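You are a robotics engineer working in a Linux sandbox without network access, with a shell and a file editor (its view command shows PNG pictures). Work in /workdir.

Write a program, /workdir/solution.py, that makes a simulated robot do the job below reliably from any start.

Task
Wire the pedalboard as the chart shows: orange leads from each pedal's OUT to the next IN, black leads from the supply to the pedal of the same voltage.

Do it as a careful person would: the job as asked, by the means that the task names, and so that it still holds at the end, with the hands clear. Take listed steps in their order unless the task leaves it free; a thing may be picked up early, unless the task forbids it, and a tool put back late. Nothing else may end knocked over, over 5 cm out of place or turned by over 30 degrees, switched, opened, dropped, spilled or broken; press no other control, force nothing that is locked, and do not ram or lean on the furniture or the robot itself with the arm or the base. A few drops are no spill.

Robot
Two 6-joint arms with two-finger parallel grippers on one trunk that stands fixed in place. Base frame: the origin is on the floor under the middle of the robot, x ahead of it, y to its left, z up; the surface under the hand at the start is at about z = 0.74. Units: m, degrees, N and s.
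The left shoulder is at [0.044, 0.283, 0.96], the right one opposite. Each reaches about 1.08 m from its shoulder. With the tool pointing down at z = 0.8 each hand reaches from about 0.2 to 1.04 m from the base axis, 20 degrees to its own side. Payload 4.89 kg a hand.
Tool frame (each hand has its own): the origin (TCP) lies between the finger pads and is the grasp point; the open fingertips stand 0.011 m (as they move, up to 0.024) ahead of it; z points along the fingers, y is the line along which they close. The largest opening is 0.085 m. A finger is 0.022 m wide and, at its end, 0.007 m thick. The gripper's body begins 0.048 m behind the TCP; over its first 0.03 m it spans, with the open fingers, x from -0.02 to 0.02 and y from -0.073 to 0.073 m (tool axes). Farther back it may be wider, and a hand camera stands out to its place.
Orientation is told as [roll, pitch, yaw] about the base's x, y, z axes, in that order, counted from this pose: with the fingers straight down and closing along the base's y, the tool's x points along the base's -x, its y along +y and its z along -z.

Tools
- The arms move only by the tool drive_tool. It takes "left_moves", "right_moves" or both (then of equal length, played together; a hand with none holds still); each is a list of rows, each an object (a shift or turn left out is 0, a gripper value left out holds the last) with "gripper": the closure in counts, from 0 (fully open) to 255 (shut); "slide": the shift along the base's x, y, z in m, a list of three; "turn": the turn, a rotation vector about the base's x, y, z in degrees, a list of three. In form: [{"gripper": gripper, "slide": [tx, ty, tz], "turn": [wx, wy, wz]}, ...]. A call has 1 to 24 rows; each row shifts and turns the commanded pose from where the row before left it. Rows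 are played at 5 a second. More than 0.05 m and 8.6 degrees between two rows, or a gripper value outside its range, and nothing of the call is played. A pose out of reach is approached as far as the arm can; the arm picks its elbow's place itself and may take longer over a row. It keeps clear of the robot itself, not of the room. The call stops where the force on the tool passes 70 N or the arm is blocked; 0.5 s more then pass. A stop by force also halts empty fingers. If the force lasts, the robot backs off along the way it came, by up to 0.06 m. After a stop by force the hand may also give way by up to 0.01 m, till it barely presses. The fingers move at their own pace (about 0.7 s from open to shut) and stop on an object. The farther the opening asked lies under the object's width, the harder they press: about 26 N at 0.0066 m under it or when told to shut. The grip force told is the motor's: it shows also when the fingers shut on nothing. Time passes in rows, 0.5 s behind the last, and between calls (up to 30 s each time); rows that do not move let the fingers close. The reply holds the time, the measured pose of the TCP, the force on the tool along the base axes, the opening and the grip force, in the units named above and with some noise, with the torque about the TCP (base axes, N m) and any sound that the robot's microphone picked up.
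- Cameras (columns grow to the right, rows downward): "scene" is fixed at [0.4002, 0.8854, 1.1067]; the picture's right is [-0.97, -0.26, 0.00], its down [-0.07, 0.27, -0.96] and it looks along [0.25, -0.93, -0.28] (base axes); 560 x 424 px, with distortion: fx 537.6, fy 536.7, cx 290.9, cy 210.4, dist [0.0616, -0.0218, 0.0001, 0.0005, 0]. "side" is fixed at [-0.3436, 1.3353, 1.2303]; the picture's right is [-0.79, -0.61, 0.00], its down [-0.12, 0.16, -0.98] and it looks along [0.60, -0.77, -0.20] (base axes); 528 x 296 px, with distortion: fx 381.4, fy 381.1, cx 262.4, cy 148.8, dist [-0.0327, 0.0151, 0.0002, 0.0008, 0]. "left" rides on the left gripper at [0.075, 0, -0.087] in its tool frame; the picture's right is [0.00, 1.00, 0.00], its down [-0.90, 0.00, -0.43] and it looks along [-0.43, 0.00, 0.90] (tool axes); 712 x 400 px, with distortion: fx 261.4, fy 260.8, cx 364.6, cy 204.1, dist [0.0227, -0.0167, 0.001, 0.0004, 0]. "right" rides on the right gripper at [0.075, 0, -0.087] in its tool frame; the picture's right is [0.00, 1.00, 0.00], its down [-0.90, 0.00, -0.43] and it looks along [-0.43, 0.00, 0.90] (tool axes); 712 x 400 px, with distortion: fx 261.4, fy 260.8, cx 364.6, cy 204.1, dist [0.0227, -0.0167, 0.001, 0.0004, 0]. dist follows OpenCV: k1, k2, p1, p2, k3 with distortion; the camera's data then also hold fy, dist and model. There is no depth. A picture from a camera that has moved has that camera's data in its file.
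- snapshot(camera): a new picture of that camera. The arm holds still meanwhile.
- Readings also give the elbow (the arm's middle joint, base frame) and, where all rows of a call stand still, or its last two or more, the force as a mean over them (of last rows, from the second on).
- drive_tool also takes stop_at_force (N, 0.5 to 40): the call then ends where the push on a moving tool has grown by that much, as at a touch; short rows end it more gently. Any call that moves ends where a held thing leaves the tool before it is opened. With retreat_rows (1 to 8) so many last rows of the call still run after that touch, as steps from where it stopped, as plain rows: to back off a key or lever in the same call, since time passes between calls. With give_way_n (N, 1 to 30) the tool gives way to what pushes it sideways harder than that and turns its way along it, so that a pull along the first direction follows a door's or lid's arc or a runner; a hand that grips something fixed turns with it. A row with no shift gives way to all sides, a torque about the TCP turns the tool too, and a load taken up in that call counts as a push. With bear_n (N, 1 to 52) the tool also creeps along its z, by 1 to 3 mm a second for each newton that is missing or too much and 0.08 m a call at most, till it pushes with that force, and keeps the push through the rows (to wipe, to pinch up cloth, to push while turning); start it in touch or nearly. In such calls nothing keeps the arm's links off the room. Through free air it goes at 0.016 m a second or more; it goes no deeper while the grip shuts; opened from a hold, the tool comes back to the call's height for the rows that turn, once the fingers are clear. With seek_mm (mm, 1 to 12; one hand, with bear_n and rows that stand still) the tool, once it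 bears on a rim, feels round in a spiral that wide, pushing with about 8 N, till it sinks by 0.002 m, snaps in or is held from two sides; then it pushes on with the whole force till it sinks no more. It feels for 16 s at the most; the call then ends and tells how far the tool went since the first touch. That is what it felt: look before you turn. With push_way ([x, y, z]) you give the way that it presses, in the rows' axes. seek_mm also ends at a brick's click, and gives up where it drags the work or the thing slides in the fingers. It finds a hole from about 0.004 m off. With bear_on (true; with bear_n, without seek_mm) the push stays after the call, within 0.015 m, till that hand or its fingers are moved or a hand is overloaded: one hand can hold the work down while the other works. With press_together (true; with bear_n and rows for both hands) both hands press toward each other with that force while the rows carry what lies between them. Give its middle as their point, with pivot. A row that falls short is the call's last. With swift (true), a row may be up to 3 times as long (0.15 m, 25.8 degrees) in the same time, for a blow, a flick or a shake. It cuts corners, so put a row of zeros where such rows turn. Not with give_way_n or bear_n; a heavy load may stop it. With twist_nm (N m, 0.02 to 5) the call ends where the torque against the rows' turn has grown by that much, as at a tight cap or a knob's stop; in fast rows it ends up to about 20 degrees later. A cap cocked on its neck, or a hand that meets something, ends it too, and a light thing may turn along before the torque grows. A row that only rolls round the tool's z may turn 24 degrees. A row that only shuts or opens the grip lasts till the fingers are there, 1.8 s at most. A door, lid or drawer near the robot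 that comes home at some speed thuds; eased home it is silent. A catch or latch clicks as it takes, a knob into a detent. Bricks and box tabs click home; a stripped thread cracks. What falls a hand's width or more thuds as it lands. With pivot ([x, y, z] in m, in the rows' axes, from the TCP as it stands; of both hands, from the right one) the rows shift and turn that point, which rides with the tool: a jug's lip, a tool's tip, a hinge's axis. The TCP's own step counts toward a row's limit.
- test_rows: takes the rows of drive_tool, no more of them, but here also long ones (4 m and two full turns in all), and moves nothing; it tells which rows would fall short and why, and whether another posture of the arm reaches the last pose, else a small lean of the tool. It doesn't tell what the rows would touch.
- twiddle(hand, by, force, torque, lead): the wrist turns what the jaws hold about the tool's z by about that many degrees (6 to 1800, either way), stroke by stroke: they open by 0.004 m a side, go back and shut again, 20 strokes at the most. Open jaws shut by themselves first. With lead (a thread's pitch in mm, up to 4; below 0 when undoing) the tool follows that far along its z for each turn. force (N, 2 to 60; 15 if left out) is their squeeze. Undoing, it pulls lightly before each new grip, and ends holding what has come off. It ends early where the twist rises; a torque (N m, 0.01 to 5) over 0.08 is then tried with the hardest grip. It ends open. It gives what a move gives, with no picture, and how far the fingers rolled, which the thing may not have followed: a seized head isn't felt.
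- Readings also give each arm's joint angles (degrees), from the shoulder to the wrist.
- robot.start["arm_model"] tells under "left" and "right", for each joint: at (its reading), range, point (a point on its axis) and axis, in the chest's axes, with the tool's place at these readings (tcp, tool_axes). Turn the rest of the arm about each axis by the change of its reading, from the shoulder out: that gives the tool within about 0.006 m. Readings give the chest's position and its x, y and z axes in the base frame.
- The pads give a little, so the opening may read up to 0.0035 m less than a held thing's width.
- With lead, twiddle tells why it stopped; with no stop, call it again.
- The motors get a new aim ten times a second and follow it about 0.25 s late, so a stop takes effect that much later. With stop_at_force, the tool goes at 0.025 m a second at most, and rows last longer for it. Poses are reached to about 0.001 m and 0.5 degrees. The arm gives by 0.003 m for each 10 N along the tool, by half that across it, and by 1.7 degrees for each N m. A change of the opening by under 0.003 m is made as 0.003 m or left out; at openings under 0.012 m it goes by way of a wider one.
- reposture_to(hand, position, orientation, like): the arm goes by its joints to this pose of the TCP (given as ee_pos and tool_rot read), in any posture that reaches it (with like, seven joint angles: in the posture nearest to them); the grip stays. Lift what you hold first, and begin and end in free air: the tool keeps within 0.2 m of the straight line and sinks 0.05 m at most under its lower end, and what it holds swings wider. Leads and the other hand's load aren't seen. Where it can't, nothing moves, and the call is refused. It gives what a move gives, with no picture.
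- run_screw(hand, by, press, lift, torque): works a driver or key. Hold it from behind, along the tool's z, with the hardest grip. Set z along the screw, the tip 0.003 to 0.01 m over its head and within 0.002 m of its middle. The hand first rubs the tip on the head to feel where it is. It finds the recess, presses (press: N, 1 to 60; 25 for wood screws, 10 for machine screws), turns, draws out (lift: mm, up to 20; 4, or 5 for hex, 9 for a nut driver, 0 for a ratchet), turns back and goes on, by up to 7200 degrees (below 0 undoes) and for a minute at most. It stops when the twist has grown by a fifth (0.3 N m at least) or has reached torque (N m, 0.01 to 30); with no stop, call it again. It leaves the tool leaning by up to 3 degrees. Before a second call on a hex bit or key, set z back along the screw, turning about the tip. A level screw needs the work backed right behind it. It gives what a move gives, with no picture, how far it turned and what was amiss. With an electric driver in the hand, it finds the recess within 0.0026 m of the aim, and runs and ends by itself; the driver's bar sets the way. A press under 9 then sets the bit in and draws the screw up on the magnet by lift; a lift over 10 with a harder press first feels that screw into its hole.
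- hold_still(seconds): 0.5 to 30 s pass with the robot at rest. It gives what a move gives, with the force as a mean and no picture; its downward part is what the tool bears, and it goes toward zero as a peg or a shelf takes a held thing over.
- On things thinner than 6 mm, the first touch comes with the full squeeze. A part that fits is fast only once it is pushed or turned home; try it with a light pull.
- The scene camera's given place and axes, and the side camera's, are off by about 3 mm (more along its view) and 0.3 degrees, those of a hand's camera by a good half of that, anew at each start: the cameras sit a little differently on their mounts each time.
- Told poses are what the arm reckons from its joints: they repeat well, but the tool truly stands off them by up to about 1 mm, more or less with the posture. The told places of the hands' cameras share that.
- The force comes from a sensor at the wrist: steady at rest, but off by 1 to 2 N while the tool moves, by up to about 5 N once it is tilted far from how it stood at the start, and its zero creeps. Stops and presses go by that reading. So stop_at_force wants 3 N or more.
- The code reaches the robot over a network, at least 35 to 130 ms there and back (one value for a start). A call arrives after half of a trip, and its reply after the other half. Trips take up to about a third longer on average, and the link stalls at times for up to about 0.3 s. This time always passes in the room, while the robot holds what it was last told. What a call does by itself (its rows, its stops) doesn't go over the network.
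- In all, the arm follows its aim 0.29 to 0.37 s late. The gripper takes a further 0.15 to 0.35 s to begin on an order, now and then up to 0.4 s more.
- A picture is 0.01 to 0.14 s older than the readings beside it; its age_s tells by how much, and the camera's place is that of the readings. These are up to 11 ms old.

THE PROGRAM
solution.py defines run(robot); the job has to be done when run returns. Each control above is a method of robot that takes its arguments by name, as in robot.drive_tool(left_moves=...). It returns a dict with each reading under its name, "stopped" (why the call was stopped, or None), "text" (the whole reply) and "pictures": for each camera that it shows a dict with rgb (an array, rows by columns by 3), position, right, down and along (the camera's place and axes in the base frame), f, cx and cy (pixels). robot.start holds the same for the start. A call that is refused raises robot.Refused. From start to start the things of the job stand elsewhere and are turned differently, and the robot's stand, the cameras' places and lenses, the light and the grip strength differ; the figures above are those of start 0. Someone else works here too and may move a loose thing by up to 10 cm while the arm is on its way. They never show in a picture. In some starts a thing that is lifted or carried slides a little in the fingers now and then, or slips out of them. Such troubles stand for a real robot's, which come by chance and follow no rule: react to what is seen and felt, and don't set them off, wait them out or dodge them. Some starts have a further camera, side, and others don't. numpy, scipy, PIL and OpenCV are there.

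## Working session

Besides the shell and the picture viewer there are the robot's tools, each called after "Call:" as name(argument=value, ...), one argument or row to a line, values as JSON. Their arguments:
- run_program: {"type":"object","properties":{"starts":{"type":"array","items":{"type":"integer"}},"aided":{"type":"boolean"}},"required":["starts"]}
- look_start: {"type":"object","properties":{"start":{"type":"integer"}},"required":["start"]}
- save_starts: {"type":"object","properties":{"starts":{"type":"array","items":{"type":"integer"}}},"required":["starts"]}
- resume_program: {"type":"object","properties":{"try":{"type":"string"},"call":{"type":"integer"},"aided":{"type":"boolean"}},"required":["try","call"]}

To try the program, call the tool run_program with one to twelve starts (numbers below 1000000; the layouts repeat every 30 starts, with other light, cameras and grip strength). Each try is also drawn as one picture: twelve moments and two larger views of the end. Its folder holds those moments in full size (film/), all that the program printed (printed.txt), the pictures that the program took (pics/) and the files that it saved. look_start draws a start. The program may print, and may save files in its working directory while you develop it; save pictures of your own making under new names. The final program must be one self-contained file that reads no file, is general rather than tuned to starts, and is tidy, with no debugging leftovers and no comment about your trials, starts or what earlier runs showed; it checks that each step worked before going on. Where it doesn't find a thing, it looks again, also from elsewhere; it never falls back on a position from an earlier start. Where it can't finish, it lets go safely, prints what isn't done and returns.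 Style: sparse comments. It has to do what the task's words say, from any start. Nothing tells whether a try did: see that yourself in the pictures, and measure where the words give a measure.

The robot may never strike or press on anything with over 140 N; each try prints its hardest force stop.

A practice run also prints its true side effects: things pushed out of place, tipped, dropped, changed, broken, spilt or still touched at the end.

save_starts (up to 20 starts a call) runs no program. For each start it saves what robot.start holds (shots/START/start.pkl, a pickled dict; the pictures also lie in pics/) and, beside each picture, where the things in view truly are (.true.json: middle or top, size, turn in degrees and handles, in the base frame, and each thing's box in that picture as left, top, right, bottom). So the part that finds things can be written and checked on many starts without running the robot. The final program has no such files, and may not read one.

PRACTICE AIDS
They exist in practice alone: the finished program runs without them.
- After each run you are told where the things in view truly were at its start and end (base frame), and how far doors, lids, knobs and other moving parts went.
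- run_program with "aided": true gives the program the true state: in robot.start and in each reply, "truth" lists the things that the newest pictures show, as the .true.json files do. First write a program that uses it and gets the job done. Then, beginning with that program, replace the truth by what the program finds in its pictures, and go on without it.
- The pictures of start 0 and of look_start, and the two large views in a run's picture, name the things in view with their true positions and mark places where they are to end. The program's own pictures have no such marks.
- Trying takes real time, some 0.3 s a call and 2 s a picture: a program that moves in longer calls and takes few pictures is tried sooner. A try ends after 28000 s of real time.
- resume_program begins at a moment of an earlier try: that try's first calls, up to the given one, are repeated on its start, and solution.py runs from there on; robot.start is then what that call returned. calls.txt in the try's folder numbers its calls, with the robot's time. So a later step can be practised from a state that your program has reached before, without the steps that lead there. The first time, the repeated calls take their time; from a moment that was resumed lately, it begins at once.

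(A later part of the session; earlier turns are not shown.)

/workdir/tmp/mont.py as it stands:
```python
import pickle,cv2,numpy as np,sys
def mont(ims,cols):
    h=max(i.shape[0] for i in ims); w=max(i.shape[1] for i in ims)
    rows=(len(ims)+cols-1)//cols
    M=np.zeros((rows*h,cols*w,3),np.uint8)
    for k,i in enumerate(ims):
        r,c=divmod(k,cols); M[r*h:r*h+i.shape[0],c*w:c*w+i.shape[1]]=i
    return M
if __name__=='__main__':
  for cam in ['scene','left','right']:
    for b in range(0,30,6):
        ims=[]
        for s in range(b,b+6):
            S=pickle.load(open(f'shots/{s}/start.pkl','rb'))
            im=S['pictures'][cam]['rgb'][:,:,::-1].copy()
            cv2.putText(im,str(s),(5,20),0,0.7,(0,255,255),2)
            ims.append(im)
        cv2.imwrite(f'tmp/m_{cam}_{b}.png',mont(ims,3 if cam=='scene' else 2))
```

```bash
cd /workdir && cat arm.py dbg.py build.sh
```

```text
FINGERTIP = 0.0243
GRIP_BACK = 0.016
CARRY = 0.076
HOVER = 0.13
OPEN, READY, SHUT = 0, 190, 255
STILL = [{}]

# The chart's wires as (kind, right jack, left jack); slots count leftward from the middle of a pedal's face.
CHART = {
    'FUZZ OUT to CHORUS IN': (PATCH, jack_offset('CHORUS', 1), jack_offset('FUZZ', -1)),
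    'CHORUS OUT to ECHO IN': (PATCH, jack_offset('ECHO', 1), jack_offset('CHORUS', -1)),
    'ECHO OUT to AMP IN': (PATCH, jack_offset('AMP', 0), jack_offset('ECHO', -1)),
    'SUPPLY to ECHO': (POWER, jack_offset('ECHO', 0), jack_offset('SUPPLY', 0)),
    'SUPPLY to CHORUS': (POWER, jack_offset('SUPPLY', -1), jack_offset('CHORUS', 0)),
    'SUPPLY to FUZZ': (POWER, jack_offset('SUPPLY', 1), jack_offset('FUZZ', 0))}


class Setback(Exception):
    """A step did not work; the hands let go and the table is looked at afresh."""


class NotFound(Setback):
    """The next look is taken from somewhere else."""


@dataclass
class Grip:
    """A place to take a lead: by a plug's body or, where back is not 0, by the cable that far behind the plug."""
    lead: Lead
    kind: Kind
    place: np.ndarray
    yaw: float
    back: float
    cost: float
    flip: float = 0.0
    level: float = 0.0


class Arm:
    def __init__(self, robot, side):
        self.robot, self.side = robot, side
        self.sign = 1 if side == 'left' else -1
        self.reply = robot.start
        self.mount = np.zeros(3)
        self.board_bias = np.zeros(3)
        self.yaw = np.radians(self.read('tool_rot')[2])
        self.held = None

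    def read(self, name):
        return np.array(self.reply[f'{self.side}_{name}'], float)

    @property
    def place(self):
        return self.read('ee_pos')

    @property
    def width(self):
        return float(self.read('grip_width'))

    @property
    def attitude(self):
        return Rotation.from_euler('xyz', self.read('tool_rot'), degrees=True)

    @property
    def holding(self):
        return self.held is not None and (self.held.back or self.width > self.held.kind.radius)

    def reaches(self, place):
        return np.hypot(place[0] - 0.06, place[1] - 0.42 * self.sign) < 0.88 and np.hypot(*place[:2]) > 0.27

    def wrist_yaw(self, place, yaw):
        """The yaw as the wrist has to wind to it there, or None where the wrist cannot."""
        straight = np.arctan2(place[1] - 0.283 * self.sign, place[0] - 0.044)
        turn = wrap(yaw - straight)
        return straight + turn if abs(turn) < np.radians(158) else None

    def rows(self, place, yaw=None, pitch=0.0, step=0.048):
        now = self.attitude.as_euler('xyz')
        now[2] = self.yaw + wrap(now[2] - self.yaw)
        self.yaw = self.yaw if yaw is None else yaw
        shift = place - self.place
        swing = abs(self.yaw - now[2]) + abs(pitch - now[1])
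        count = int(np.ceil(max(np.linalg.norm(shift) / step, swing / np.radians(8), 1)))
        poses = Rotation.from_euler('xyz', np.linspace(now, [0, pitch, self.yaw], count + 1))
        turns = (poses[1:] * poses[:-1].inv()).as_rotvec(degrees=True)
        return [{'slide': (shift / count).tolist(), 'turn': turn.tolist()} for turn in turns]

    def drive(self, rows, **options):
        for i in range(0, len(rows), 24):
            self.reply = self.robot.drive_tool(**{self.side + '_moves': rows[i:i + 24]}, **options)
            if self.reply['stopped']:
                return False
        return True

    def go(self, place, height, yaw=None, pitch=0.0, step=0.048, **options):
        return self.drive(self.rows(np.append(place[:2], TABLE + height), yaw, pitch, step) + STILL, **options)

    def shift(self, way, step=0.003, **options):
        count = max(1, int(np.ceil(np.linalg.norm(way) / step)))
        return self.drive([{'slide': (way / count).tolist()}] * count, **options)

    def grip(self, closure):
        self.drive([{'gripper': closure}] + STILL)

    def look(self):
        pic = dict(self.robot.snapshot(camera=self.side)['pictures'][self.side])
        for key in ('position', 'right', 'down', 'along'):
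            pic[key] = np.array(pic[key], float)
        pic['position'] = pic['position'] + self.mount @ [pic['right'], pic['down'], pic['along']]
        return pic

    def carry(self, place, height=CARRY, yaw=None, force=7):
        arrived = self.go(place, height, yaw, step=0.02, stop_at_force=force)
        if not self.holding:
            raise Setback('the plug slipped out of the fingers')
        if not arrived:
            raise Setback('the cable caught')

    def facing(self, place, yaw):
        """The wrist's yaw that brings the held plug nearest to this heading there."""
        turned = (self.wrist_yaw(place, yaw + self.held.flip + np.radians(d)) for d in (0, 25, -25, 50, -50))
        return next(yaw for yaw in turned if yaw is not None)

    def release(self):
        self.grip(READY)
        self.held = None
        self.go(self.place, HOVER + 0.03)

    def put_down(self):
        if self.holding:
            self.go(self.place, self.held.level + 0.0005, step=0.005, stop_at_force=4)
        self.release()


class Job:
    def __init__(self, robot):
        self.robot = robot
        self.arms = [Arm(robot, 'left'), Arm(robot, 'right')]
        self.pose = self.pattern = self.view = None
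        self.filled = set()
        self.leads = {PATCH: [], POWER: []}
        self.tried = []
        self.moves = Counter()

    def at(self, offset, front, height=0.0):
        return at_board(self.pose, offset, front, height)

    def on_board(self, place):
        """(offset along the board, distance in front of its faces) of a place."""
        way = place[..., :2] - self.pose[:2]
        return way @ heading(self.pose[2] + np.pi / 2)[:2], -way @ heading(self.pose[2])[:2]

    def move_both(self, places, grip, pitch=0.0):
        moves = [arm.rows(place, 0.0, pitch) for arm, place in zip(self.arms, places)]
        count = max(map(len, moves)) + 1
        for rows in moves:
            rows += STILL * (count - len(rows))
            rows[0]['gripper'] = grip
        for i in range(0, count, 24):
            reply = self.robot.drive_tool(left_moves=moves[0][i:i + 24], right_moves=moves[1][i:i + 24])
        for arm in self.arms:
            arm.reply = reply

    def calibrate(self, near):
        """Finds how each hand camera sits from its fingers, seen twice alike over bare wood."""
        seen = {arm: [] for arm in self.arms}
        for i in range(8):
            self.move_both([np.array([near + 0.015 * (i % 2), arm.sign * (0.2 + 0.025 * i), TABLE + 0.16])
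                            for arm in self.arms], OPEN)
            for arm in list(seen):
                marks = np.array(finger_marks(arm.look()))
                alike = [old for old in seen[arm] if np.abs(old - marks).max() < 0.002]
                seen[arm].append(marks)
                if alike:
                    arm.mount = mount_error((alike[0] + marks) / 2)
                    del seen[arm]
            if not seen:
                return

    def measure_board(self, attempt):
        self.move_both([np.array([0.55 + 0.1 * (0, 1, -1)[attempt % 3], arm.sign * 0.22, TABLE + 0.35])
                        for arm in self.arms], OPEN)
        score, rough = find_board([arm.look() for arm in self.arms])
        if score < 1.8:
            raise NotFound('the pedalboard was not found')
        self.calibrate(max(rough[0] - 0.38, 0.3))
        pics = {arm: [] for arm in self.arms}
        for offsets in ((0.30, -0.03), (0.17, -0.17), (0.03, -0.30)):
            self.move_both([at_board(rough, offset, 0.08 + 0.01 * (attempt % 3), 0.115) for offset in offsets],
                           OPEN, np.radians(-35))
            for arm, offset in zip(self.arms, offsets):
                if abs(offset) < 0.2:
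                    pics[arm].append(arm.look())
        poses, agreeing = zip(*(fit_board(pics[arm], rough) for arm in self.arms))
        print(*[p.round(4) for p in poses], agreeing, [a.mount.round(4).tolist() for a in self.arms])  #dbg
        if min(agreeing) < 9:
            raise NotFound('the jacks were not found')
        self.pose = np.mean(poses, 0)
        for arm, pose in zip(self.arms, poses):
            arm.board_bias = pose - self.pose

    def look_down(self, front, aside=0.0):
        self.move_both([self.at(0.27 + aside, front, 0.29), self.at(-0.2 + aside, front, 0.29)], READY)
        return [arm.look() for arm in self.arms]

    def follow_board(self):
        """Looks down on the board and takes note of how it has been moved; gives the pictures."""
        for _ in range(3):
            pics = self.look_down(-0.015)
            if self.pattern is None:
                self.pattern = board_print(pics, self.pose)
            pose, likeness = track_board(self.pattern, pics, self.pose)
            if likeness < 0.7:
                rough = find_board(pics)[1]
                pose, likeness = max((track_board(self.pattern, pics, rough + [0, y, 0]) for y in (0, 0.008, -0.008)),
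                                     key=lambda track: track[1])
            if likeness < 0.5:
                raise Setback('the pedalboard was lost from sight')
            moved = np.abs((pose - self.pose) * [1, 1, 0.25]).max()
            if moved > 0.001: print('board', ((pose - self.pose) * [1e3, 1e3, 250]).round(1), round(likeness, 2))  #dbg
            self.pose = pose
            if moved < 0.008:
                break
        return pics

    def hidden(self):
        return [box_corners(self.pose, (-0.258, 0.27), (0.009, -0.3), (0, 0.016)),
                box_corners(self.pose, (-0.25, 0.262), (0.002, -0.3), (0, 0.08))]

    def survey(self, aside=0.0):
        pics = self.follow_board()
        self.check_seated(pics)
        if aside:
            pics = self.look_down(0.04, aside)
        self.read_table(pics + self.look_down(0.27, aside))

    def check_seated(self, pics):
        view = TableView(pics, self.pose[:2] - [0.2, 0.3], self.pose[:2] + [0.08, 0.3], height=JACK_HEIGHT + 0.002)
        aside, front = np.meshgrid(np.linspace(-0.003, 0.003, 5), np.linspace(0.013, 0.026, 7))
        for kind, *jacks in CHART.values():
            for jack in self.filled.intersection(jacks):
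                if view.at(view.maps[kind.colour], self.at(jack + aside, front)).mean() < 0.3:
                    print('UNSEATED', jack)  #dbg
                    self.filled.remove(jack)

    def read_table(self, pics):
        x, y = self.pose[:2]
        view = self.view = TableView(pics, (x - 0.43, y - 0.58), (x + 0.18, y + 0.62), self.hidden())
        on_mat = ndimage.distance_transform_edt(cv2.morphologyEx(
            (view.maps[[BLACK, METAL]].max(0) > 0.5).astype('u1'), cv2.MORPH_CLOSE, disc(5))) * view.RES
        for kind in (PATCH, POWER):
            wires = [wire[1:] for wire in CHART.values() if wire[0] is kind]
            seated = {jack: Plug(kind, view.apparent(self.at(jack, kind.shoulder, JACK_HEIGHT)), self.pose[2], jack=jack)
                      for wire in wires for jack in wire if jack in self.filled}
            plugs = [plug for plug in find_plugs(view, kind) if view.at(on_mat, plug.place[None])[0] < 0.06
                     and all(np.linalg.norm(plug.place - other.place) > 0.016 for other in seated.values())]
            open_wires = [wire for wire in wires if not self.filled.issuperset(wire)]
            anchors = [seated[jack] for wire in open_wires for jack in wire if jack in seated]
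            plugs = anchors + plugs[:2 * len(open_wires) + 2 - len(anchors)]
            self.leads[kind] = pair_up(view, plugs, len(open_wires), self.leads[kind])

    def loose(self, kind):
        """The leads that are not plugged in at all, from right to left."""
        leads = [lead for lead in self.leads[kind] if all(end.jack is None for end in lead.ends)]
        return sorted(leads, key=lambda lead: np.mean([self.on_board(end.place)[0] for end in lead.ends]))

    def cramped(self, place, yaw):
        """Whether the board or a seated plug leaves the hand no room there."""
        offset, front = self.on_board(place)
        corner = np.array([max(abs(offset - 0.006) - 0.256, 0), max(front, 0)])
        across = abs(np.sin(yaw - self.pose[2] + np.arctan2(*corner) * np.sign(offset)))
        return (np.linalg.norm(corner) < 0.03 + 0.026 * across
                or front < 0.075 and any(abs(offset - jack) < 0.04 for jack in self.filled))

    def retries(self, place):
        return sum(np.linalg.norm(place - old) < 0.012 for old in self.tried)

    def body_grip(self, lead, plug):
        """Costs 0 on a plug that lies free, 0.3 beside or on a cable, and more than a cable grip where it is blocked."""
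        fingers = plug.point(*np.reshape(np.meshgrid(np.linspace(-0.011, 0.011, 9), [-0.018, -0.013, 0.013, 0.018]), (2, -1)))
        others = [end.point(np.linspace(-end.kind.tail, end.kind.shoulder + end.kind.pin, 25))
                  for leads in self.leads.values() for other in leads for end in other.ends
                  if end is not plug and end.jack is None]
        blocked = bool(others) and cKDTree(np.vstack(others)).query(fingers)[0].min() < 0.004
        cost = 0.3 * crowded(self.view, plug) + 3 * blocked + 0.7 * self.retries(plug.place)
        return Grip(lead, plug.kind, plug.place, plug.yaw, 0.0, np.inf if self.cramped(plug.place, plug.yaw) else cost)

    def cable_grips(self, lead, plug):
        """Grips on the cable that leads to a plug; with None for the plug, to the end that was not seen."""
        kind = lead.ends[0].kind
        path = lead.cable_from(plug) if plug else lead.cable[::-1]
        unseen = 0 if plug else kind.cable - 0.005 * len(path)
        room = self.view.room([(lead.cable, 0.006)])
        grips = []
        for i in range(4, min(len(path) - 3, int((0.19 - unseen) / 0.005)), 2):
            way = path[i - 3] - path[i + 3]
            yaw, back = np.arctan2(way[1], way[0]), unseen + kind.tail + 0.005 * i
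            if not self.cramped(path[i], yaw):
                squeeze = max(0.022 - self.view.at(room, path[i][None])[0], 0)
                grips.append(Grip(lead, kind, path[i], yaw, back, 1 + 3 * back + 60 * squeeze + self.retries(path[i])))
        return grips

    def best_grip(self, lead, plugs, bias=lambda grip: 0):
        grips = [self.body_grip(lead, plug) for plug in plugs if plug]
        grips += [grip for plug in plugs for grip in self.cable_grips(lead, plug)]
        grips = [grip for grip in grips if grip.cost < np.inf and any(arm.reaches(grip.place) for arm in self.arms)]
        if not grips:
            raise NotFound('there is no place to take the lead by')
        return min(grips, key=lambda grip: grip.cost + bias(grip))

    def pick(self, grip, goal):
        """Takes a lead with the arm that suits the grip and the goal best, and gives that arm."""
        arm, idle = sorted(self.arms, reverse=True, key=lambda arm: (
            arm.reaches(grip.place), arm.reaches(goal), arm.wrist_yaw(grip.place, grip.yaw) is not None,
< truncated lines 317-333 >
...        raise Setback('the lead is no longer there')
        spot, level = found[0], FINGERTIP + gap
        arm.go(spot, level + 0.045, yaw + wrap(found[1] - grip.yaw))
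        arm.go(spot, level + 0.015, step=0.01, stop_at_force=8)
        arm.go(spot, level, step=0.005, stop_at_force=5)
        arm.grip(SHUT)
        grip.level = arm.place[2] - TABLE
        arm.held = grip
        o, f = self.on_board(spot)  #dbg
        print(f' {arm.side[0]}@{o*100:.0f},{f*100:.0f},{np.degrees(grip.yaw):.0f} c{grip.cost:.1f}', f'cable{grip.back:.2f}' * bool(grip.back), 'flip' * bool(grip.flip), f'z{(grip.level - level) * 1e3:.0f}' * bool(abs(grip.level - level) > 0.0015), f'w{arm.width * 1e3:.1f}' * (abs(arm.width - 2 * kind.radius) > 0.001), end='')  #dbg
        if not arm.holding:
            raise Setback('the fingers missed the plug')
        return arm

    def lift(self, arm):
        """Raises what is held and brings it out to where it can swing clear of the board."""
        arm.carry(arm.place)
        offset, front = self.on_board(arm.place)
        if front < 0.08:
            arm.carry(self.at(offset, 0.085))

    def relocate(self, grip, place, yaw, height):
        """Lifts a whole lead, which also frees it from under the board or other leads, and lays it out behind a place."""
        ahead, left = heading(yaw)[:2], heading(yaw + np.pi / 2)[:2]
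        place = place[:2] - min(grip.back, 0.06) * ahead
        arm = self.pick(grip, place)
        height -= grip.back
        arm.carry(arm.place, height, force=15)
        offset, front = self.on_board(arm.place)
        if front < 0.15:
            arm.carry(self.at(offset, 0.18), height, force=12)
        yaw = arm.facing(place, yaw)
        arm.carry(place - 0.13 * ahead - 0.03 * left * (grip.kind is PATCH), height, yaw)
        arm.go(place - 0.08 * ahead, CARRY + 0.02, step=0.02)
        arm.carry(place)
        arm.put_down()

    def park(self, lead):
        """Lays a black lead along the front of the table, beyond where the orange ones will hang."""
        grip = self.best_grip(lead, lead.ends, lambda grip: -self.on_board(grip.place)[1])
        room = self.view.room(lead.outline())
        along, beside = np.reshape(np.meshgrid(np.linspace(-0.2, 0.03, 24), np.linspace(-0.04, 0.04, 5)), (2, -1))

        def cost(spot):
            offset, front, side = spot
            crowding = np.maximum(0.025 - self.view.at(room, self.at(offset + side * along, front + beside)), 0).mean()
            return (100 * crowding + abs(offset - side * 0.11 - self.on_board(grip.place)[0] + 0.08)
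                    + 0.06 * abs(wrap(grip.yaw - side * np.pi / 2)) + 3 * abs(front - 0.325))

        offset, front, side = min(itertools.product(np.arange(-0.3, 0.37, 0.02), (0.305, 0.325, 0.345), (1, -1)), key=cost)
        self.relocate(grip, self.at(offset, front), self.pose[2] + side * np.pi / 2, 0.38)

    def spread(self, lead, offset):
        """Lays a lead out with its plugs toward the board, the one that it is lifted by at this offset."""
        grip = self.best_grip(lead, lead.ends, lambda grip: -5 * self.on_board(grip.place)[1])
        self.relocate(grip, self.at(offset, 0.105 if grip.kind is PATCH else 0.24), self.pose[2], 0.3)

    @staticmethod
    def waiting_cost(kind, first, second, offset, front):
        """How badly a lead's free plug lies while its other plug goes into the first jack; 0 where it lies well."""
        aside = (offset - first) * np.sign(second - first)
        distance = np.hypot(aside, front)
        if kind is PATCH:
            return np.maximum(0.045 - aside, 0) + np.maximum(0.085 - front, 0) + np.maximum(distance - 0.29, 0)
        return np.maximum(0.24 - front * np.minimum(1, 0.29 / distance), 0)

    def waiting_spot(self, grip, first, second):
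        """A free place and a heading for a plug that waits for the second jack."""
        kind, side = grip.kind, np.sign(second - first)
        best = (first + side * 0.1, 0.13) if kind is PATCH else (first + side * 0.07, 0.265)
        yaw = self.pose[2] + side * np.radians(35 if kind is PATCH else 70)
        offset, front = np.reshape(np.meshgrid(np.arange(-0.4, 0.4, 0.01), np.arange(0.09, 0.33, 0.01)), (2, -1))
        places = self.at(offset, front)[:, :2]
        own = min(grip.lead.ends, key=lambda end: np.linalg.norm(end.place - grip.place) + (end.jack is not None))
        room = self.view.room(own.outline() + [(grip.lead.cable_from(own)[:40], 0.006)] if own.jack is None else [])
        cost = 4 * self.waiting_cost(kind, first, second, offset, front) + 0.5 * np.hypot(offset - best[0], front - best[1])
        for along, need in ((-kind.tail, 0.014), (0, 0.03), (kind.shoulder + kind.pin / 2, 0.014)):
            cost += 12 * np.maximum(need - self.view.at(room, places + along * heading(yaw)[:2]), 0)
        return places[cost.argmin()], yaw

    def stage(self, arm, first, second):
        """Lays what is held where its plug can wait for the second jack; a taut cable ends the way early."""
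        place, yaw = self.waiting_spot(arm.held, first, second)
        place = place - min(arm.held.back, 0.1) * heading(yaw)[:2]
        arm.go(place, CARRY, arm.facing(place, yaw), step=0.02, stop_at_force=5)
        arm.put_down()

    def sight(self, arm, pose, jack):
        """Looks along the held plug; gives where the jack shows, and the hand's offset and pitch that level the plug."""
        kind, pic = arm.held.kind, arm.look()
        drop = arm.held.level - kind.radius
        forward, _, down = (arm.attitude.as_matrix() * [1, 1, -1]).T
        slide, depth, tilt = read_grip(pic, arm.place, forward, down, kind, drop)
        print(f' grip {slide * 1e3:.1f},{(drop - depth) * 1e3:.1f},{np.degrees(tilt):.1f}', end='')  #dbg
        if kind is POWER: slide, depth, tilt = 0.002, drop, 0.0  #dbg
        if abs(tilt) > np.radians(11) or not 0.012 < slide + kind.shoulder < 0.026:
            raise Setback('the plug sits askew in the fingers')
        ahead = kind.shoulder + kind.pin + slide * np.cos(tilt) - depth * np.sin(tilt)
        above = slide * np.sin(tilt) + depth * np.cos(tilt)
        spots = np.transpose(dark_spots(pic, pose, jack, 0.014)) - [jack, JACK_HEIGHT]
        spots = spots[np.linalg.norm(spots, axis=1) < 0.006]
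        print(' hole', (spots * 1e3).round(1).tolist(), end='')  #dbg
        aside, rise = spots[0] if len(spots) else (0, 0)
        return aside, rise - np.clip(rise, -0.001, 0.001), ahead, above, tilt

    def push_in(self, arm, mouth, inward):
        """Pushes the held plug in by small steps till it snaps home or is felt to be blocked."""
        kind = arm.held.kind
        rest = arm.read('ft_force') @ inward
        arm.shift((kind.pin + 0.014) * inward, stop_at_force=8)
        log = []  #dbg
        for _ in range(10):
            depth, push = (arm.place - mouth) @ inward, rest - arm.read('ft_force') @ inward
            log.append(f'{depth * 1e3:.0f}:{push:.0f}')  #dbg
            if 'snap' in arm.reply['text']:
                print(' in', log[0], log[-1], 'max', max(int(l.split(':')[1]) for l in log), end='')  #dbg
                arm.shift(0.001 * inward)
                arm.shift(-0.0002 * np.clip(rest - arm.read('ft_force') @ inward, 0, 20) * inward)
                return True
            most = 0 if depth < kind.pin - 0.021 else 12 if depth < kind.pin - 0.014 else 22 if kind is PATCH else 17
            if not most or push > most or depth > kind.pin + 0.008:
                break
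            arm.shift((0.005 if push < 5 else 0.003) * inward)
        print(' BLOCKED', *log, end='')  #dbg
        arm.shift(-((arm.place - mouth) @ inward + 0.012) * inward, step=0.005)
        return False

    def insert(self, arm, jack):
        pose = self.pose + arm.board_bias
        inward = heading(pose[2])
        arm.carry(self.at(jack, 0.1), yaw=pose[2])
        aside, rise, ahead, above, pitch = self.sight(arm, pose, jack)
        arm.carry(at_board(pose, jack + aside, ahead + 0.012))
        for probe in (0.0005, 0.0035, -0.0025):
            height = JACK_HEIGHT + rise + probe + above
            for _ in range(2):
                if not arm.go(at_board(pose, jack + aside, ahead + 0.009), height, pose[2], pitch, 0.005, stop_at_force=6):
                    raise Setback('something is in the way of the jack')
            if self.push_in(arm, at_board(pose, jack + aside, ahead, height), inward):
                self.filled.add(jack)
                return arm.release()
        raise Setback('the plug would not go in')

    def plug_in(self, grip, jack, other):
        """Takes a plug to its jack or, if it cannot be held fit for that, lays it out better."""
        goal = self.at(jack, 0.03)
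        arm = self.pick(grip, goal)
        self.lift(arm)
        try:
            if not grip.back and not grip.flip and arm.reaches(goal) and arm.width < 2 * grip.kind.radius + 0.002:
                return self.insert(arm, jack)
        except Setback as setback:
            print(' SETBACK', setback, end='')  #dbg
            if not arm.holding:
                raise
            self.lift(arm)
        self.stage(arm, other, jack)

    def make_way(self, lead, right, left):
        """Moves another lead out from where this orange one will hang; tells whether there was one."""
        for other in self.loose(POWER):
            offset, front = self.on_board(np.array([end.place for end in other.ends]))
            if np.any((abs(offset + 0.01) < 0.26) & (front < 0.24)) and self.moves['park'] < 5:
                self.moves['park'] += 1
                print('\npark', end='')  #dbg
                self.park(other)
                return True
        for other in self.loose(PATCH):
            offset, front = self.on_board(np.array([end.place for end in other.ends]))
            if other is not lead and np.any((offset > right - 0.028) & (offset < left + 0.028) & (front < 0.22)):
                if self.moves['shift'] < 2:
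                    self.moves['shift'] += 1
                    print('\nshift', end='')  #dbg
                    self.spread(other, right - 0.14)
                    return True
        return False

    def start_wire(self, kind, right, left):
        """Makes the next move toward having a loose lead's first plug in."""
        leads = self.loose(kind)
        if not leads:
            raise NotFound(f'no loose {kind.name} lead was found')
        lead = leads[-1 if kind is PATCH else 0]
        if kind is PATCH and self.make_way(lead, right, left):
            return
        grips = {end: self.body_grip(lead, end) for end in lead.ends}
        awkward = len(grips) < 2 or max(grip.cost for grip in grips.values()) > 2.5
        if awkward or kind is PATCH and self.moves['spread'] < 1 + lead.crossed():
            self.moves['spread'] += 1
            print('\nspread', kind.name, 'crossed' * lead.crossed(), end='')  #dbg
            offset = max(self.on_board(end.place)[0] for end in lead.ends)
            return self.spread(lead, np.clip(offset - 0.02, left, left + 0.17 * (left > 0.15)))

        def cost(choice):
            waiting, first, second = choice
            (offset, front), (other, _) = (self.on_board(end.place) for end in (waiting, lead.other(waiting)))
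            crossing = max((other - offset) * np.sign(second - first), 0)
            return (self.waiting_cost(kind, first, second, offset, front) + crossing * (0.5 if kind is PATCH else 0.02),
                    0.01 * grips[waiting].cost + 0.02 * grips[lead.other(waiting)].cost)

        choice = min(((end, *order) for end in lead.ends for order in ((right, left), (left, right))),
                     key=lambda choice: sum(cost(choice)))
        waiting, first, second = choice
        if cost(choice)[0] < 0.015 or self.moves['stage'] > 2:
            print(f'\nfirst {first:.3f}', (np.array(self.on_board(waiting.place)) * 100).round(), end='')  #dbg
            return self.plug_in(grips[lead.other(waiting)], first, second)
        self.moves['stage'] += 1
        print('\nstage', end='')  #dbg
        arm = self.pick(grips[waiting], self.at(second, 0.2))
        self.lift(arm)
        self.stage(arm, first, second)

    def finish_wire(self, kind, first, second):
        lead = next(lead for lead in self.leads[kind] if any(end.jack == first for end in lead.ends))
        plug = next((end for end in lead.ends if end.jack is None), None)
        print(f'\nsecond {second:.3f}', end='')  #dbg
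        if plug is None and not self.moves['search']:
            self.moves['search'] += 1
            raise NotFound('the free plug was not seen')
        self.plug_in(self.best_grip(lead, [plug]), second, first)

    def let_go(self):
        for arm in self.arms:
            if arm.holding:
                offset, front = self.on_board(arm.place)
                height = max(arm.place[2] - TABLE, CARRY)
                if front < 0.1:
                    arm.go(arm.place, height, step=0.02, stop_at_force=7)
                    arm.go(self.at(offset, 0.11), height, step=0.02, stop_at_force=7)
                arm.put_down()
            elif arm.held or arm.place[2] < TABLE + HOVER:
                arm.release()

    def missing(self):
        return [name for name, wire in CHART.items() if not self.filled.issuperset(wire[1:])]

    def wire_up(self):
        most = stalled = lost = 0
        while stalled < 18:
            try:
                if self.pose is None:
                    self.measure_board(lost)
                self.survey((0, 0.07, -0.07)[lost % 3])
                if not self.missing():
                    return
                kind, right, left = CHART[self.missing()[0]]
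                if self.filled.isdisjoint((right, left)):
                    self.start_wire(kind, right, left)
                else:
                    self.finish_wire(kind, *((right, left) if right in self.filled else (left, right)))
                lost = 0
            except (Setback, self.robot.Refused) as setback:
                print(' SETBACK', setback, end='')  #dbg
                lost += isinstance(setback, NotFound)
                self.let_go()
            stalled += 1
            if len(self.filled) > most:
                most, stalled = len(self.filled), 0
                self.tried.clear()
                self.moves.clear()


def run(robot):
    job = Job(robot)
    job.wire_up()
    print()  #dbg
    for name in job.missing():
        print('Not done:', name)


import builtins
_LOG = []
def print(*a, end='\n'):
    text = ' '.join(str(x) for x in a if not (isinstance(x, str) and x == '')) + end
    with open('log.txt', 'a') as f:
        f.write(text)
    if text.startswith('Not done'):
        builtins.print(text, end='')
#!/bin/bash
cd /workdir
if [ "$1" = final ]; then cat vis.py arm.py | grep -v '#dbg' > solution.py; else cat vis.py arm.py $1 > solution.py; fi
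python3 -m pyflakes solution.py 2>/dev/null || python3 -c "import ast;ast.parse(open('solution.py').read())"
```

```bash
cd /workdir && sed -n 312,338p arm.py; for s in 30 31 32 34 35 36; do echo "=== $s"; cut -c1-260 runs/015_start$s/log.txt | head -60; done
```

```text
    def pick(self, grip, goal):
        """Takes a lead with the arm that suits the grip and the goal best, and gives that arm."""
        arm, idle = sorted(self.arms, reverse=True, key=lambda arm: (
            arm.reaches(grip.place), arm.reaches(goal), arm.wrist_yaw(grip.place, grip.yaw) is not None,
            arm.sign * (grip.place[1] + goal[1])))
        kind = grip.kind
        self.tried.append(grip.place)
        grip.flip = 0.0 if arm.wrist_yaw(grip.place, grip.yaw) is not None else np.pi
        yaw = arm.wrist_yaw(grip.place, grip.yaw + grip.flip)
        idle.go(np.array([0.36, 0.5 * idle.sign]), 0.32)
        arm.go(grip.place + 0.02 * heading(yaw)[:2], HOVER, yaw)
        view = TableView([arm.look()], grip.place - 0.1, grip.place + 0.1, self.hidden())
        if grip.back:
            found, gap = find_cable(view, kind, grip.place, grip.yaw), 0.0004
        else:
            plug = next((plug for plug in find_plugs(view, kind) if np.linalg.norm(plug.place - grip.place) < 0.015
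                         and abs(wrap(plug.yaw - grip.yaw)) < 0.5), None)
            found = plug and (plug.point(kind.shoulder - GRIP_BACK), plug.yaw)
            gap = 0.0035 if plug and crowded(view, plug) else 0.0012
        if not found:
            raise Setback('the lead is no longer there')
        spot, level = found[0], FINGERTIP + gap
        arm.go(spot, level + 0.045, yaw + wrap(found[1] - grip.yaw))
        arm.go(spot, level + 0.015, step=0.01, stop_at_force=8)
        arm.go(spot, level, step=0.005, stop_at_force=5)
        arm.grip(SHUT)
=== 30
[ 0.735   0.0325 -0.0385] [ 0.734   0.0312 -0.0397] (18, 17) [[-0.0012, -0.0007, 0.0014], [0.0017, -0.0005, 0.0006]]

park r@-14,25,56 c0.0
park l@-1,18,118 c0.0
park l@17,22,49 c0.0
park l@32,33,70 c0.0
spread orange l@34,3,88 c0.0
first 0.137 [32. 11.] l@22,20,-54 c0.0 grip 0.0,-0.2,0.0 hole [[0.4, -0.8]] in 19:-1 29:8 max 11
second 0.181 l@30,10,61 c0.0 grip -3.0,-0.2,-0.3 hole [[0.4, -0.4]] in 14:-3 31:13 max 13
spread orange crossed l@5,7,100 c0.0
spread orange crossed l@3,12,-46 c0.0
stage l@19,21,82 c0.3
first 0.075 [ 2. 12.] l@5,13,31 c0.3 grip -2.3,0.0,0.3 hole [[0.4, -0.8]] in 19:-1 29:9 max 11
second -0.075 l@3,5,-24 c0.3 grip -1.3,0.0,0.3 hole [[0.4, -1.2]] in 18:-1 28:10 max 17
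spread orange r@-23,7,88 c0.0
first -0.206 [-14.  11.] r@-26,21,-68 c0.0 grip -1.6,0.2,0.0 hole [[-0.4, -0.8]] in 18:-1 29:9 max 12
second -0.137 r@-12,7,30 c0.0 grip -1.0,0.0,0.6 hole [[0.4, -0.4]] in 18:-2 30:13 max 17
first 0.000 [-12.  33.] l@-4,30,90 c0.0 grip 6.9,-5.8,0.0 hole [] in 4:-0 9:7 max 9
second -0.106 r@-11,33,160 c0.0 grip 7.2,-8.0,-0.9 hole [[-0.0, -0.8]] in 6:-0 11:6 max 9
first 0.106 [12. 28.] l@21,31,60 c0.0 grip 2.5,-0.2,-8.9 hole [[-0.0, -0.4]] BLOCKED 2:1 5:6 6:12 7:19 BLOCKED 2:2 2:17 2:25 BLOCKED 2:0 2:16 2:25 SETBACK the plug would not go in
first 0.106 [ 3. 26.] l@7,23,-60 c0.0 grip 9.2,-7.8,0.0 hole [[-0.0, -0.0]] in 0:1 10:6 max 10
second -0.031 l@2,26,-54 c0.0 grip 9.5,-8.0,0.0 hole [] in 4:-1 9:6 max 9
first 0.212 [35. 42.] l@36,35,81 c0.0 grip 2.6,-0.2,-10.9 hole [[0.8, -0.4]] BLOCKED 3:1 6:10 6:16 7:22 BLOCKED 2:1 5:8 6:15 7:21 BLOCKED 3:2 3:15 3:25 SETBACK the plug would not go in
first 0.212 [ 9. 27.] l@35,36,103 c0.0 grip 8.3,-7.4,-0.3 hole [[0.4, -0.0]] in 5:-1 11:7 max 9
second 0.031 l@9,27,-43 c0.0 grip 8.1,-6.8,0.0 hole [] in 4:-1 9:6 max 8
=== 31
[ 0.6402 -0.1473 -0.0249] [ 0.639  -0.1472 -0.0299] (18, 17) [[-0.0027, 0.0014, -0.0013], [-0.0002, -0.0022, -0.0009]]

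park r@-17,16,81 c0.0
park r@-14,33,88 c0.0
park r@-3,18,130 c0.0
park l@14,32,92 c0.0
spread orange crossed l@37,-4,129 c0.0
spread orange l@35,11,17 c0.0
first 0.137 [33. 11.] l@32,27,-75 c0.0 grip -0.0,-0.4,0.0 hole [[-0.0, -1.2]] in 19:-2 28:9 max 11
second 0.181 l@31,8,119 c0.0 grip 0.4,-0.2,0.0 hole [[-0.0, -1.2]] in 19:-2 29:9 max 13
shift r@-10,7,63 c0.0
spread orange r@11,9,92 c0.0
first -0.075 [ 8. 11.] r@-1,15,-35 c0.0 grip -0.9,-0.2,0.3 hole [[-0.0, 0.4]] in 19:-2 30:9 max 13
second 0.075 r@6,10,50 c0.0 grip -2.0,0.0,0.9 hole [[-0.0, -0.4]] in 18:-2 30:12 max 17
spread orange r@-26,12,-6 c0.0
spread orange crossed r@-19,13,-54 c0.0
first -0.206 [-3. 21.] r@-14,10,3 c0.0 grip -0.4,-0.6,-0.6 hole [[-0.0, 0.4]] in 14:-4 30:11 max 17
second -0.137 r@-7,19,108 c0.0 grip -2.4,-0.2,0.0 hole [[-0.4, 0.4]] in 19:-1 31:14 max 17
spread black crossed r@-10,33,71 c0.0
spread black crossed r@-0,28,28 c0.0
spread black crossed r@-0,28,25 c0.7
spread black crossed r@-1,40,-8 c1.4 cable0.12 w1.6
spread black crossed r@4,38,0 c0.0
spread black crossed r@0,36,-14 c0.0
spread black crossed r@0,36,-15 c0.7
spread black crossed r@-2,42,46 c1.2 cable0.07 w2.0
spread black crossed r@-3,37,-39 c0.0
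spread black crossed r@-1,37,-13 c0.0
spread black crossed r@-0,37,-8 c1.4
spread black crossed r@1,37,-3 c0.7
spread black crossed r@1,37,-2 c1.4
spread black crossed r@1,37,0 c2.1
spread black crossed r@-4,37,29 c0.0 z10 w0.0 SETBACK the fingers missed the plug
spread black crossed r@-2,37,-27 c1.4
spread black crossed r@-3,43,73 c1.2 cable0.08 w2.3
first 0.000 [-17.  23.] SETBACK the lead is no longer there
Not done: SUPPLY to ECHO
Not done: SUPPLY to CHORUS
Not done: SUPPLY to FUZZ
=== 32
[ 0.6424 -0.0651 -0.0425] [ 0.6413 -0.0641 -0.0371] (18, 17) [[0.0005, -0.0001, 0.0031], [-0.001, -0.0002, 0.0022]]

park r@-18,21,100 c0.0
park r@-14,33,89 c0.0
park r@-10,32,75 c0.0
park r@-0,20,121 c0.0
park l@6,32,86 c0.0
spread orange l@21,11,107 c0.0
first 0.137 [20. 11.] l@14,24,-69 c0.0 grip -1.0,0.0,-0.3 hole [[0.4, -1.2]] in 18:-3 28:9 max 16
second 0.181 l@20,9,21 c0.0 grip -0.6,-0.2,0.3 hole [[0.4, -1.6]] in 18:-2 28:10 max 11
spread orange crossed r@-0,25,28 c1.5 cable0.16 w3.6
spread orange crossed l@9,4,21 c0.0
first -0.075 [ 7. 11.] r@-4,23,-105 c0.0 grip -0.7,0.0,1.1 hole [[0.4, -0.4]] in 10:-1 31:9 max 12
second 0.075 r@4,12,69 c0.0 grip -1.8,0.0,0.3 hole [[0.8, -0.4]] BLOCKED 3:-0 BLOCKED 2:2 BLOCKED 1:0 SETBACK the plug would not go in
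second 0.075 r@2,12,64 c0.0 grip -2.2,0.4,0.3 hole [[0.4, -0.4]] in 12:-3 30:9 max 14
spread orange r@-26,5,75 c1.2 cable0.08 w3.6
first -0.206 [-14.   9.] r@-24,13,-37 c0.0 grip -0.3,0.2,0.9 hole [[0.4, -0.8]] in 17:-1 30:10 max 19
second -0.137 r@-12,7,12 c0.0 grip -1.0,0.0,1.7 hole [[-0.0, -0.4]] in 15:-3 31:12 max 19
first 0.000 [-19.  34.] r@-19,29,67 c0.0 grip 8.2,-8.0,-0.9 hole [] in 1:-0 10:6 max 10
second -0.106 r@-15,34,167 c0.0 grip 8.7,-7.8,0.0 hole [[-0.0, -0.8]] in 4:-1 9:6 max 8
first -0.031 [ 8. 33.] r@-9,26,0 c0.0 grip 8.3,-7.0,0.0 hole [] in 4:-1 9:6 max 8
second 0.106 l@9,33,93 c0.0 grip 12.2,-8.0,0.0 hole [[-0.0, -0.8]] in -3:1 7:9 max 12
stage l@35,17,64 c0.0
first 0.212 [14. 27.] l@33,13,53 c0.0 grip 3.5,0.0,-13.2 hole [[0.4, -1.2]] in 2:1 9:6 max 10
second 0.031 l@16,23,-120 c0.3 grip 11.3,-8.0,-2.0 hole [] in -0:0 8:8 max 12
=== 34
[ 0.693  -0.0276 -0.0302] [ 0.6933 -0.0273 -0.0354] (18, 17) [[-0.0, -0.0021, -0.001], [0.0012, -0.0011, 0.0016]]

park r@-13,26,103 c0.0
park r@-10,33,91 c0.0
park l@9,21,69 c0.0
park r@-6,32,74 c0.0
park l@18,33,91 c0.0
spread orange l@37,2,118 c0.0board [-1.9 -0.2  1.3] 0.99

first 0.137 [36. 10.] l@30,15,2 c0.3 grip 1.0,0.0,-2.6 hole [[-0.0, -1.2]] BLOCKED 10:0 12:8 13:13 BLOCKED 3:1 BLOCKED 3:1 SETBACK the plug would not go in
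first 0.137 [34. 11.] l@8,12,-50 c0.0 grip -0.8,0.0,-6.6 hole [[-0.4, -1.6]] in 15:-5 34:19 max 19
second 0.181 l@34,11,45 c0.3 grip 0.7,0.2,-6.9 hole [[-0.4, -0.8]] BLOCKED 13:-1 14:13 BLOCKED 5:0 BLOCKED 2:0 SETBACK the plug would not go in
second 0.181 l@20,13,42 c0.0 grip -0.2,0.2,-6.6 hole [[-0.0, -1.2]] in 15:-7 35:13 max 17board [ 1.3  0.6 -1.6] 0.98

spread orange l@4,6,95 c1.1 cable0.05 w3.6
first -0.075 [ 7. 10.] r@4,11,-7 c0.3 grip -1.4,0.0,0.6 hole [[-0.0, -0.0]] in 14:-3 31:12 max 17
second 0.075 l@6,10,47 c0.0 grip -0.5,-0.2,0.6 hole [[-0.4, -1.2]] in 18:-2 30:13 max 16
spread orange r@-23,9,101 c0.0
first -0.206 [-14.  11.] r@-25,21,-62 c0.0 grip 0.1,-0.2,0.6 hole [[-0.0, -0.4]] in 19:-0 30:13 max 13
second -0.137 r@-12,7,31 c0.0 grip -1.4,0.0,0.3 hole [[-0.4, -0.0]] in 19:-2 29:10 max 13
spread black r@-16,32,89 c0.0 z3
first -0.106 [ 1. 24.] r@-22,24,-58 c0.0 grip 9.7,-7.8,0.0 hole [[-0.0, -0.0]] in 5:1 10:8 max 11
second 0.000 r@1,23,31 c0.0 grip 9.9,-8.0,-0.9 hole [] in 4:-1 8:7 max 9
spread black crossed l@22,33,68 c0.0
spread black crossed l@10,30,27 c0.0
spread black crossed l@10,31,26 c0.0
spread black crossed l@10,29,19 c0.7
spread black crossed l@10,43,-4 c1.4 cable0.13 w2.1
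stage l@41,17,90 c0.0
spread black crossed l@6,25,-21 c0.3
first 0.106 [11. 24.] l@30,14,53 c0.0 grip 9.1,-7.8,0.0 hole [[-0.4, -0.8]] in 3:-0 9:8 max 10
second -0.031 SETBACK the free plug was not seen
second -0.031 SETBACK the lead is no longer there
second -0.031 l@10,25,-40 c1.0 grip 3.6,-0.2,-12.3 hole [] in 1:1 10:6 max 10 SETBACK no loose black lead was found
spread black crossed SETBACK the lead is no longer there
spread black crossed SETBACK the lead is no longer there
spread black crossed SETBACK the lead is no longer there
spread black crossed SETBACK the lead is no longer there
spread black crossed SETBACK the lead is no longer there
spread black crossed SETBACK the lead is no longer there
spread black crossed SETBACK the lead is no longer there
spread black crossed SETBACK the lead is no longer there
spread black crossed SETBACK the lead is no longer there
spread black crossed l@61,-11,144 c2.6 cable0.09 z43 w0.0
spread black crossed l@60,-10,-122 c0.3 z40 w0.0 SETBACK the fingers missed the plug
spread black crossed l@3,11,63 c1.3 cable0.11 z3 w3.6 SETBACK the cable caught SETBACK no loose black lead was found
spread black crossed SETBACK the lead is no longer there
spread black crossed SETBACK the lead is no longer there
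spread black crossed SETBACK the lead is no longer there
spread black crossed SETBACK the lead is no longer there
Not done: SUPPLY to FUZZ
=== 35
[ 0.681  -0.0485  0.0178] [ 0.6818 -0.0504  0.0157] (19, 16) [[-0.0004, -0.0007, -0.0011], [0.0006, 0.0007, 0.0011]]

park r@-19,18,97 c0.0
park r@-16,33,92 c0.0
park l@14,17,97 c0.0
park l@18,33,92 c0.0
park l@20,13,126 c1.1 cable0.04 w2.4
shift r@7,6,80 c1.1 cable0.05 w2.7
spread orange l@35,2,66 c0.3
first 0.137 [33. 11.] l@24,16,-35 c0.0 grip -1.5,-0.2,0.3 hole [[-0.0, -0.8]] in 19:-1 30:10 max 13
second 0.181 l@31,11,59 c0.0 grip -2.3,0.0,0.3 hole [[-0.4, -0.8]] in 19:-1 29:9 max 12
spread orange crossed r@-0,10,3 c0.0
first -0.075 [ 8. 11.] r@-3,19,-41 c0.0 grip -2.1,-0.2,0.0 hole [[-0.4, -0.8]] in 18:-2 30:14 max 19
second 0.075 l@7,10,42 c0.0 grip -2.5,-0.2,0.0 hole [[-0.0, -1.2]] in 19:-2 28:9 max 12
park r@-12,32,76 c0.0
spread orange r@-17,10,86 c0.0
first -0.137 [-25.  18.] r@-14,10,-7 c0.0 grip -1.5,0.0,0.3 hole [[-0.4, -0.8]] in 19:-2 30:17 max 20
second -0.206 r@-26,17,-77 c0.0 grip -2.0,0.0,0.0 hole [[-0.4, -0.4]] in 13:-2 30:14 max 16
first 0.000 [-11.  29.] r@-6,25,35 c0.0 grip 8.5,-8.0,0.0 hole [] in 4:0 10:7 max 11
second -0.106 l@-5,25,-161 c0.3 grip 6.9,-8.0,-2.0 hole [[-0.4, -0.8]] in 6:-0 12:6 max 10
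first -0.031 [-14.  27.] r@-1,22,151 c0.0 grip 9.2,-8.0,-0.6 hole [] in -0:1 9:7 max 10
second 0.106 r@-13,27,-81 c0.0 grip 8.0,-8.0,-0.3 hole [[-0.4, -0.8]] in 5:1 10:7 max 11
spread black crossed l@22,33,78 c0.0
spread black crossed l@21,27,27 c0.0
spread black crossed l@21,27,28 c0.7
spread black crossed l@22,43,-22 c1.5 cable0.16 w2.1
spread black crossed SETBACK the lead is no longer there
spread black crossed SETBACK the lead is no longer there SETBACK no loose black lead was found SETBACK no loose black lead was found
spread black crossed SETBACK the lead is no longer there
spread black crossed SETBACK the lead is no longer there SETBACK no loose black lead was found SETBACK no loose black lead was found SETBACK no loose black lead was found
spread black crossed SETBACK the lead is no longer there SETBACK no loose black lead was found
spread black crossed SETBACK the lead is no longer there
spread black crossed SETBACK the lead is no longer there SETBACK no loose black lead was found
Not done: SUPPLY to FUZZ
=== 36
[ 0.7317 -0.0454 -0.0258] [ 0.7309 -0.0471 -0.023 ] (19, 17) [[-0.0005, -0.0012, -0.0008], [-0.0014, 0.0006, -0.0006]]

park r@-22,16,122 c0.0
park r@-20,33,91 c0.0
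park l@8,17,101 c0.0
park l@10,33,89 c0.0
spread orange l@36,3,96 c0.0 SETBACK the cable caughtboard [ 6.1  2.8 -6. ] 0.99

stage l@40,7,75 c0.0
first 0.137 [37. 14.] l@36,-1,103 c0.0 SETBACK the cable caught
first 0.137 [37. 14.] l@36,0,109 c0.0 SETBACK the cable caught
first 0.137 [37. 14.] l@36,1,113 c0.7 SETBACK the cable caught
first 0.137 [37. 14.] l@36,2,116 c0.7 SETBACK the cable caught
first 0.137 [37. 13.] l@35,2,120 c0.7 SETBACK the cable caught
first 0.137 [37. 13.] l@35,3,122 c1.4 SETBACK the cable caught
first 0.137 [37. 13.] l@35,4,124 c1.4 SETBACK the cable caughtboard [-1.2 -0.3  1.2] 0.99

first 0.137 [37. 13.] l@35,4,126 c0.7 SETBACK the cable caughtboard [-1.  -0.4  1.1] 0.99

first 0.137 [38. 13.] l@35,4,127 c1.4 SETBACK the cable caughtboard [-1.2 -0.4  1.1] 0.99

first 0.137 [38. 12.] l@35,4,128 c1.4 SETBACK the cable caughtboard [-6.9 -2.   4.4] 0.79

first 0.137 [38. 11.] l@35,6,126 c0.0 SETBACK the cable caughtboard [-7.2 -2.   9.8] 0.98

spread orange l@36,4,127 c0.7 SETBACK the cable caught
Not done: FUZZ OUT to CHORUS IN
Not done: CHORUS OUT to ECHO IN
Not done: ECHO OUT to AMP IN
Not done: SUPPLY to ECHO
Not done: SUPPLY to CHORUS
Not done: SUPPLY to FUZZ
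```

```bash
cd /workdir && cat tmp/fin.py tmp/rl.py tmp/ih.py; ls runs/015_start30 | head -20; ls runs/015_start30/film
```

```text
import sys,glob
sys.path.insert(0,'/workdir/tmp')
from rl import *
from vis import *
def surveys(run):
    P=pics(run)
    pose=find_board([P['000_left'],P['000_right']])[1]
    ks=[k for k in P if not k.startswith('000') and ('left' in k or 'right' in k)]
    hi=lambda k: abs(P[k]['position'][2]-(0.74+0.29+0.087))<0.005
    sv=[];i=0
    while i+3<len(ks):
        if all(hi(k) for k in ks[i:i+4]) and 'left' in ks[i] and 'right' in ks[i+1]: sv.append([P[k] for k in ks[i:i+4]]); i+=4
        else: i+=1
    return pose,sv,P
def draw(pose,s,lo=-0.45,hi=0.48,tag='',sc=1,back=0.04):
    hid=[box_corners(pose,(-0.2,0.2),(-0.1,-0.3),(0,0.001))]
    v=TableView(s,(pose[0]-0.42,pose[1]+lo),(pose[0]+back,pose[1]+hi),hid)
    im=(255*(np.clip(v.rgb,0,255)/255)**0.7).astype('u1')[::-1,::-1,::-1].copy()
    if sc!=1: im=cv2.resize(im,None,fx=sc,fy=sc,interpolation=cv2.INTER_AREA)
    cv2.putText(im,tag,(5,im.shape[0]-8),0,0.6,(0,255,255),2); return im
if __name__=='__main__':
    ims=[]
    for d in sorted(glob.glob(f'/workdir/runs/{sys.argv[1]}*')):
        run=d.split('/')[-1]; pose,sv,P=surveys(run)
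        ims.append(draw(pose,sv[-1],tag=run,sc=float(sys.argv[3])))
    cv2.imwrite('/workdir/tmp/a.png',mont(ims,int(sys.argv[2])))
import sys,glob,json,cv2,numpy as np,pickle,time
sys.path.insert(0,'/workdir')
from mont import mont
np.set_printoptions(suppress=True,linewidth=200)
def pics(run):
    out={}
    for f in sorted(glob.glob(f'/workdir/runs/{run}/pics/*.png')):
        try: p=json.load(open(f[:-4]+'.json'))
        except Exception: continue
        p={k:(np.array(v) if isinstance(v,list) else v) for k,v in p.items()}
        p['rgb']=cv2.imread(f)[...,::-1].copy(); out[f.split('/')[-1][:-4]]=p
    return out
import sys,glob
sys.path.insert(0,'/workdir/tmp')
from rl import *
from vis import *
def mounts(P):
    out={}
    for side in ('left','right'):
        seen=[];out[side]=np.zeros(3)
        for k in P:
            if side in k and not k.startswith('000') and abs(P[k]['position'][2]-(0.9+0.087))<0.004:
                m=np.array(finger_marks(P[k])); al=[o for o in seen if np.abs(o-m).max()<0.002]; seen.append(m)
                if al: out[side]=mount_error((al[0]+m)/2); break
    return out
def load(run):
    P=pics(run); M=mounts(P)
    for k,p in P.items():
        side=k.split('_')[1]
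        if side in M:
            ax=np.array([p['right'],p['down'],p['along']])
            a=np.radians(25.5)
            fwd=np.cos(a)*p['down']+np.sin(a)*p['along']; dn=np.cos(a)*p['along']-np.sin(a)*p['down']
            p['tcp']=p['position']+0.075*fwd+0.087*dn; p['fwd']=fwd; p['dn']=dn
            p['position']=p['position']+M[side]@ax
    return P
if __name__=='__main__':
  for d in sorted(glob.glob('/workdir/runs/014*')):
    P=load(d.split('/')[-1])
    for k,p in P.items():
        if 'tcp' in p and (p['position'][2]<0.91 or p['position'][2]>1.125) and not k.startswith('000'):
            a,b=np.meshgrid(np.arange(-0.04,0.06,0.0004),np.linspace(-0.001,0.001,5))
            pts=p['tcp']+0.0173*p['dn']+a[...,None]*p['fwd']+b[...,None]*p['right']
            r,g,bl=(rectify(p,pts).mean(0)+4).T
            A=a[0]
            o=(r-bl)/(r+bl)
            def edge(sig,lo,hi):
                m=(A>lo)&(A<hi); return (A[m][0]+0.0004*edge_place(ndimage.gaussian_filter1d(sig,1)[m]))*1e3
            w=r-bl
            print(d[-7:],k,'%.4f'%(p['tcp'][2]-0.74),'tail %.1f back %.1f sh %.1f tip %.1f'%(edge(-w,-0.034,-0.018),edge(w,-0.02,-0.006),edge(-o,0.012,0.032),edge(o,0.038,0.056)), np.degrees(np.arcsin(p['fwd'][2])).round(1))
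calls.txt
film
film.png
log.txt
pics
printed.txt
solution.py
00_0s.png
01_50s.png
02_76s.png
03_135s.png
04_199s.png
05_311s.png
06_387s.png
07_540s.png
08_749s.png
09_974s.png
10_1091s.png
11_1251s.png
```

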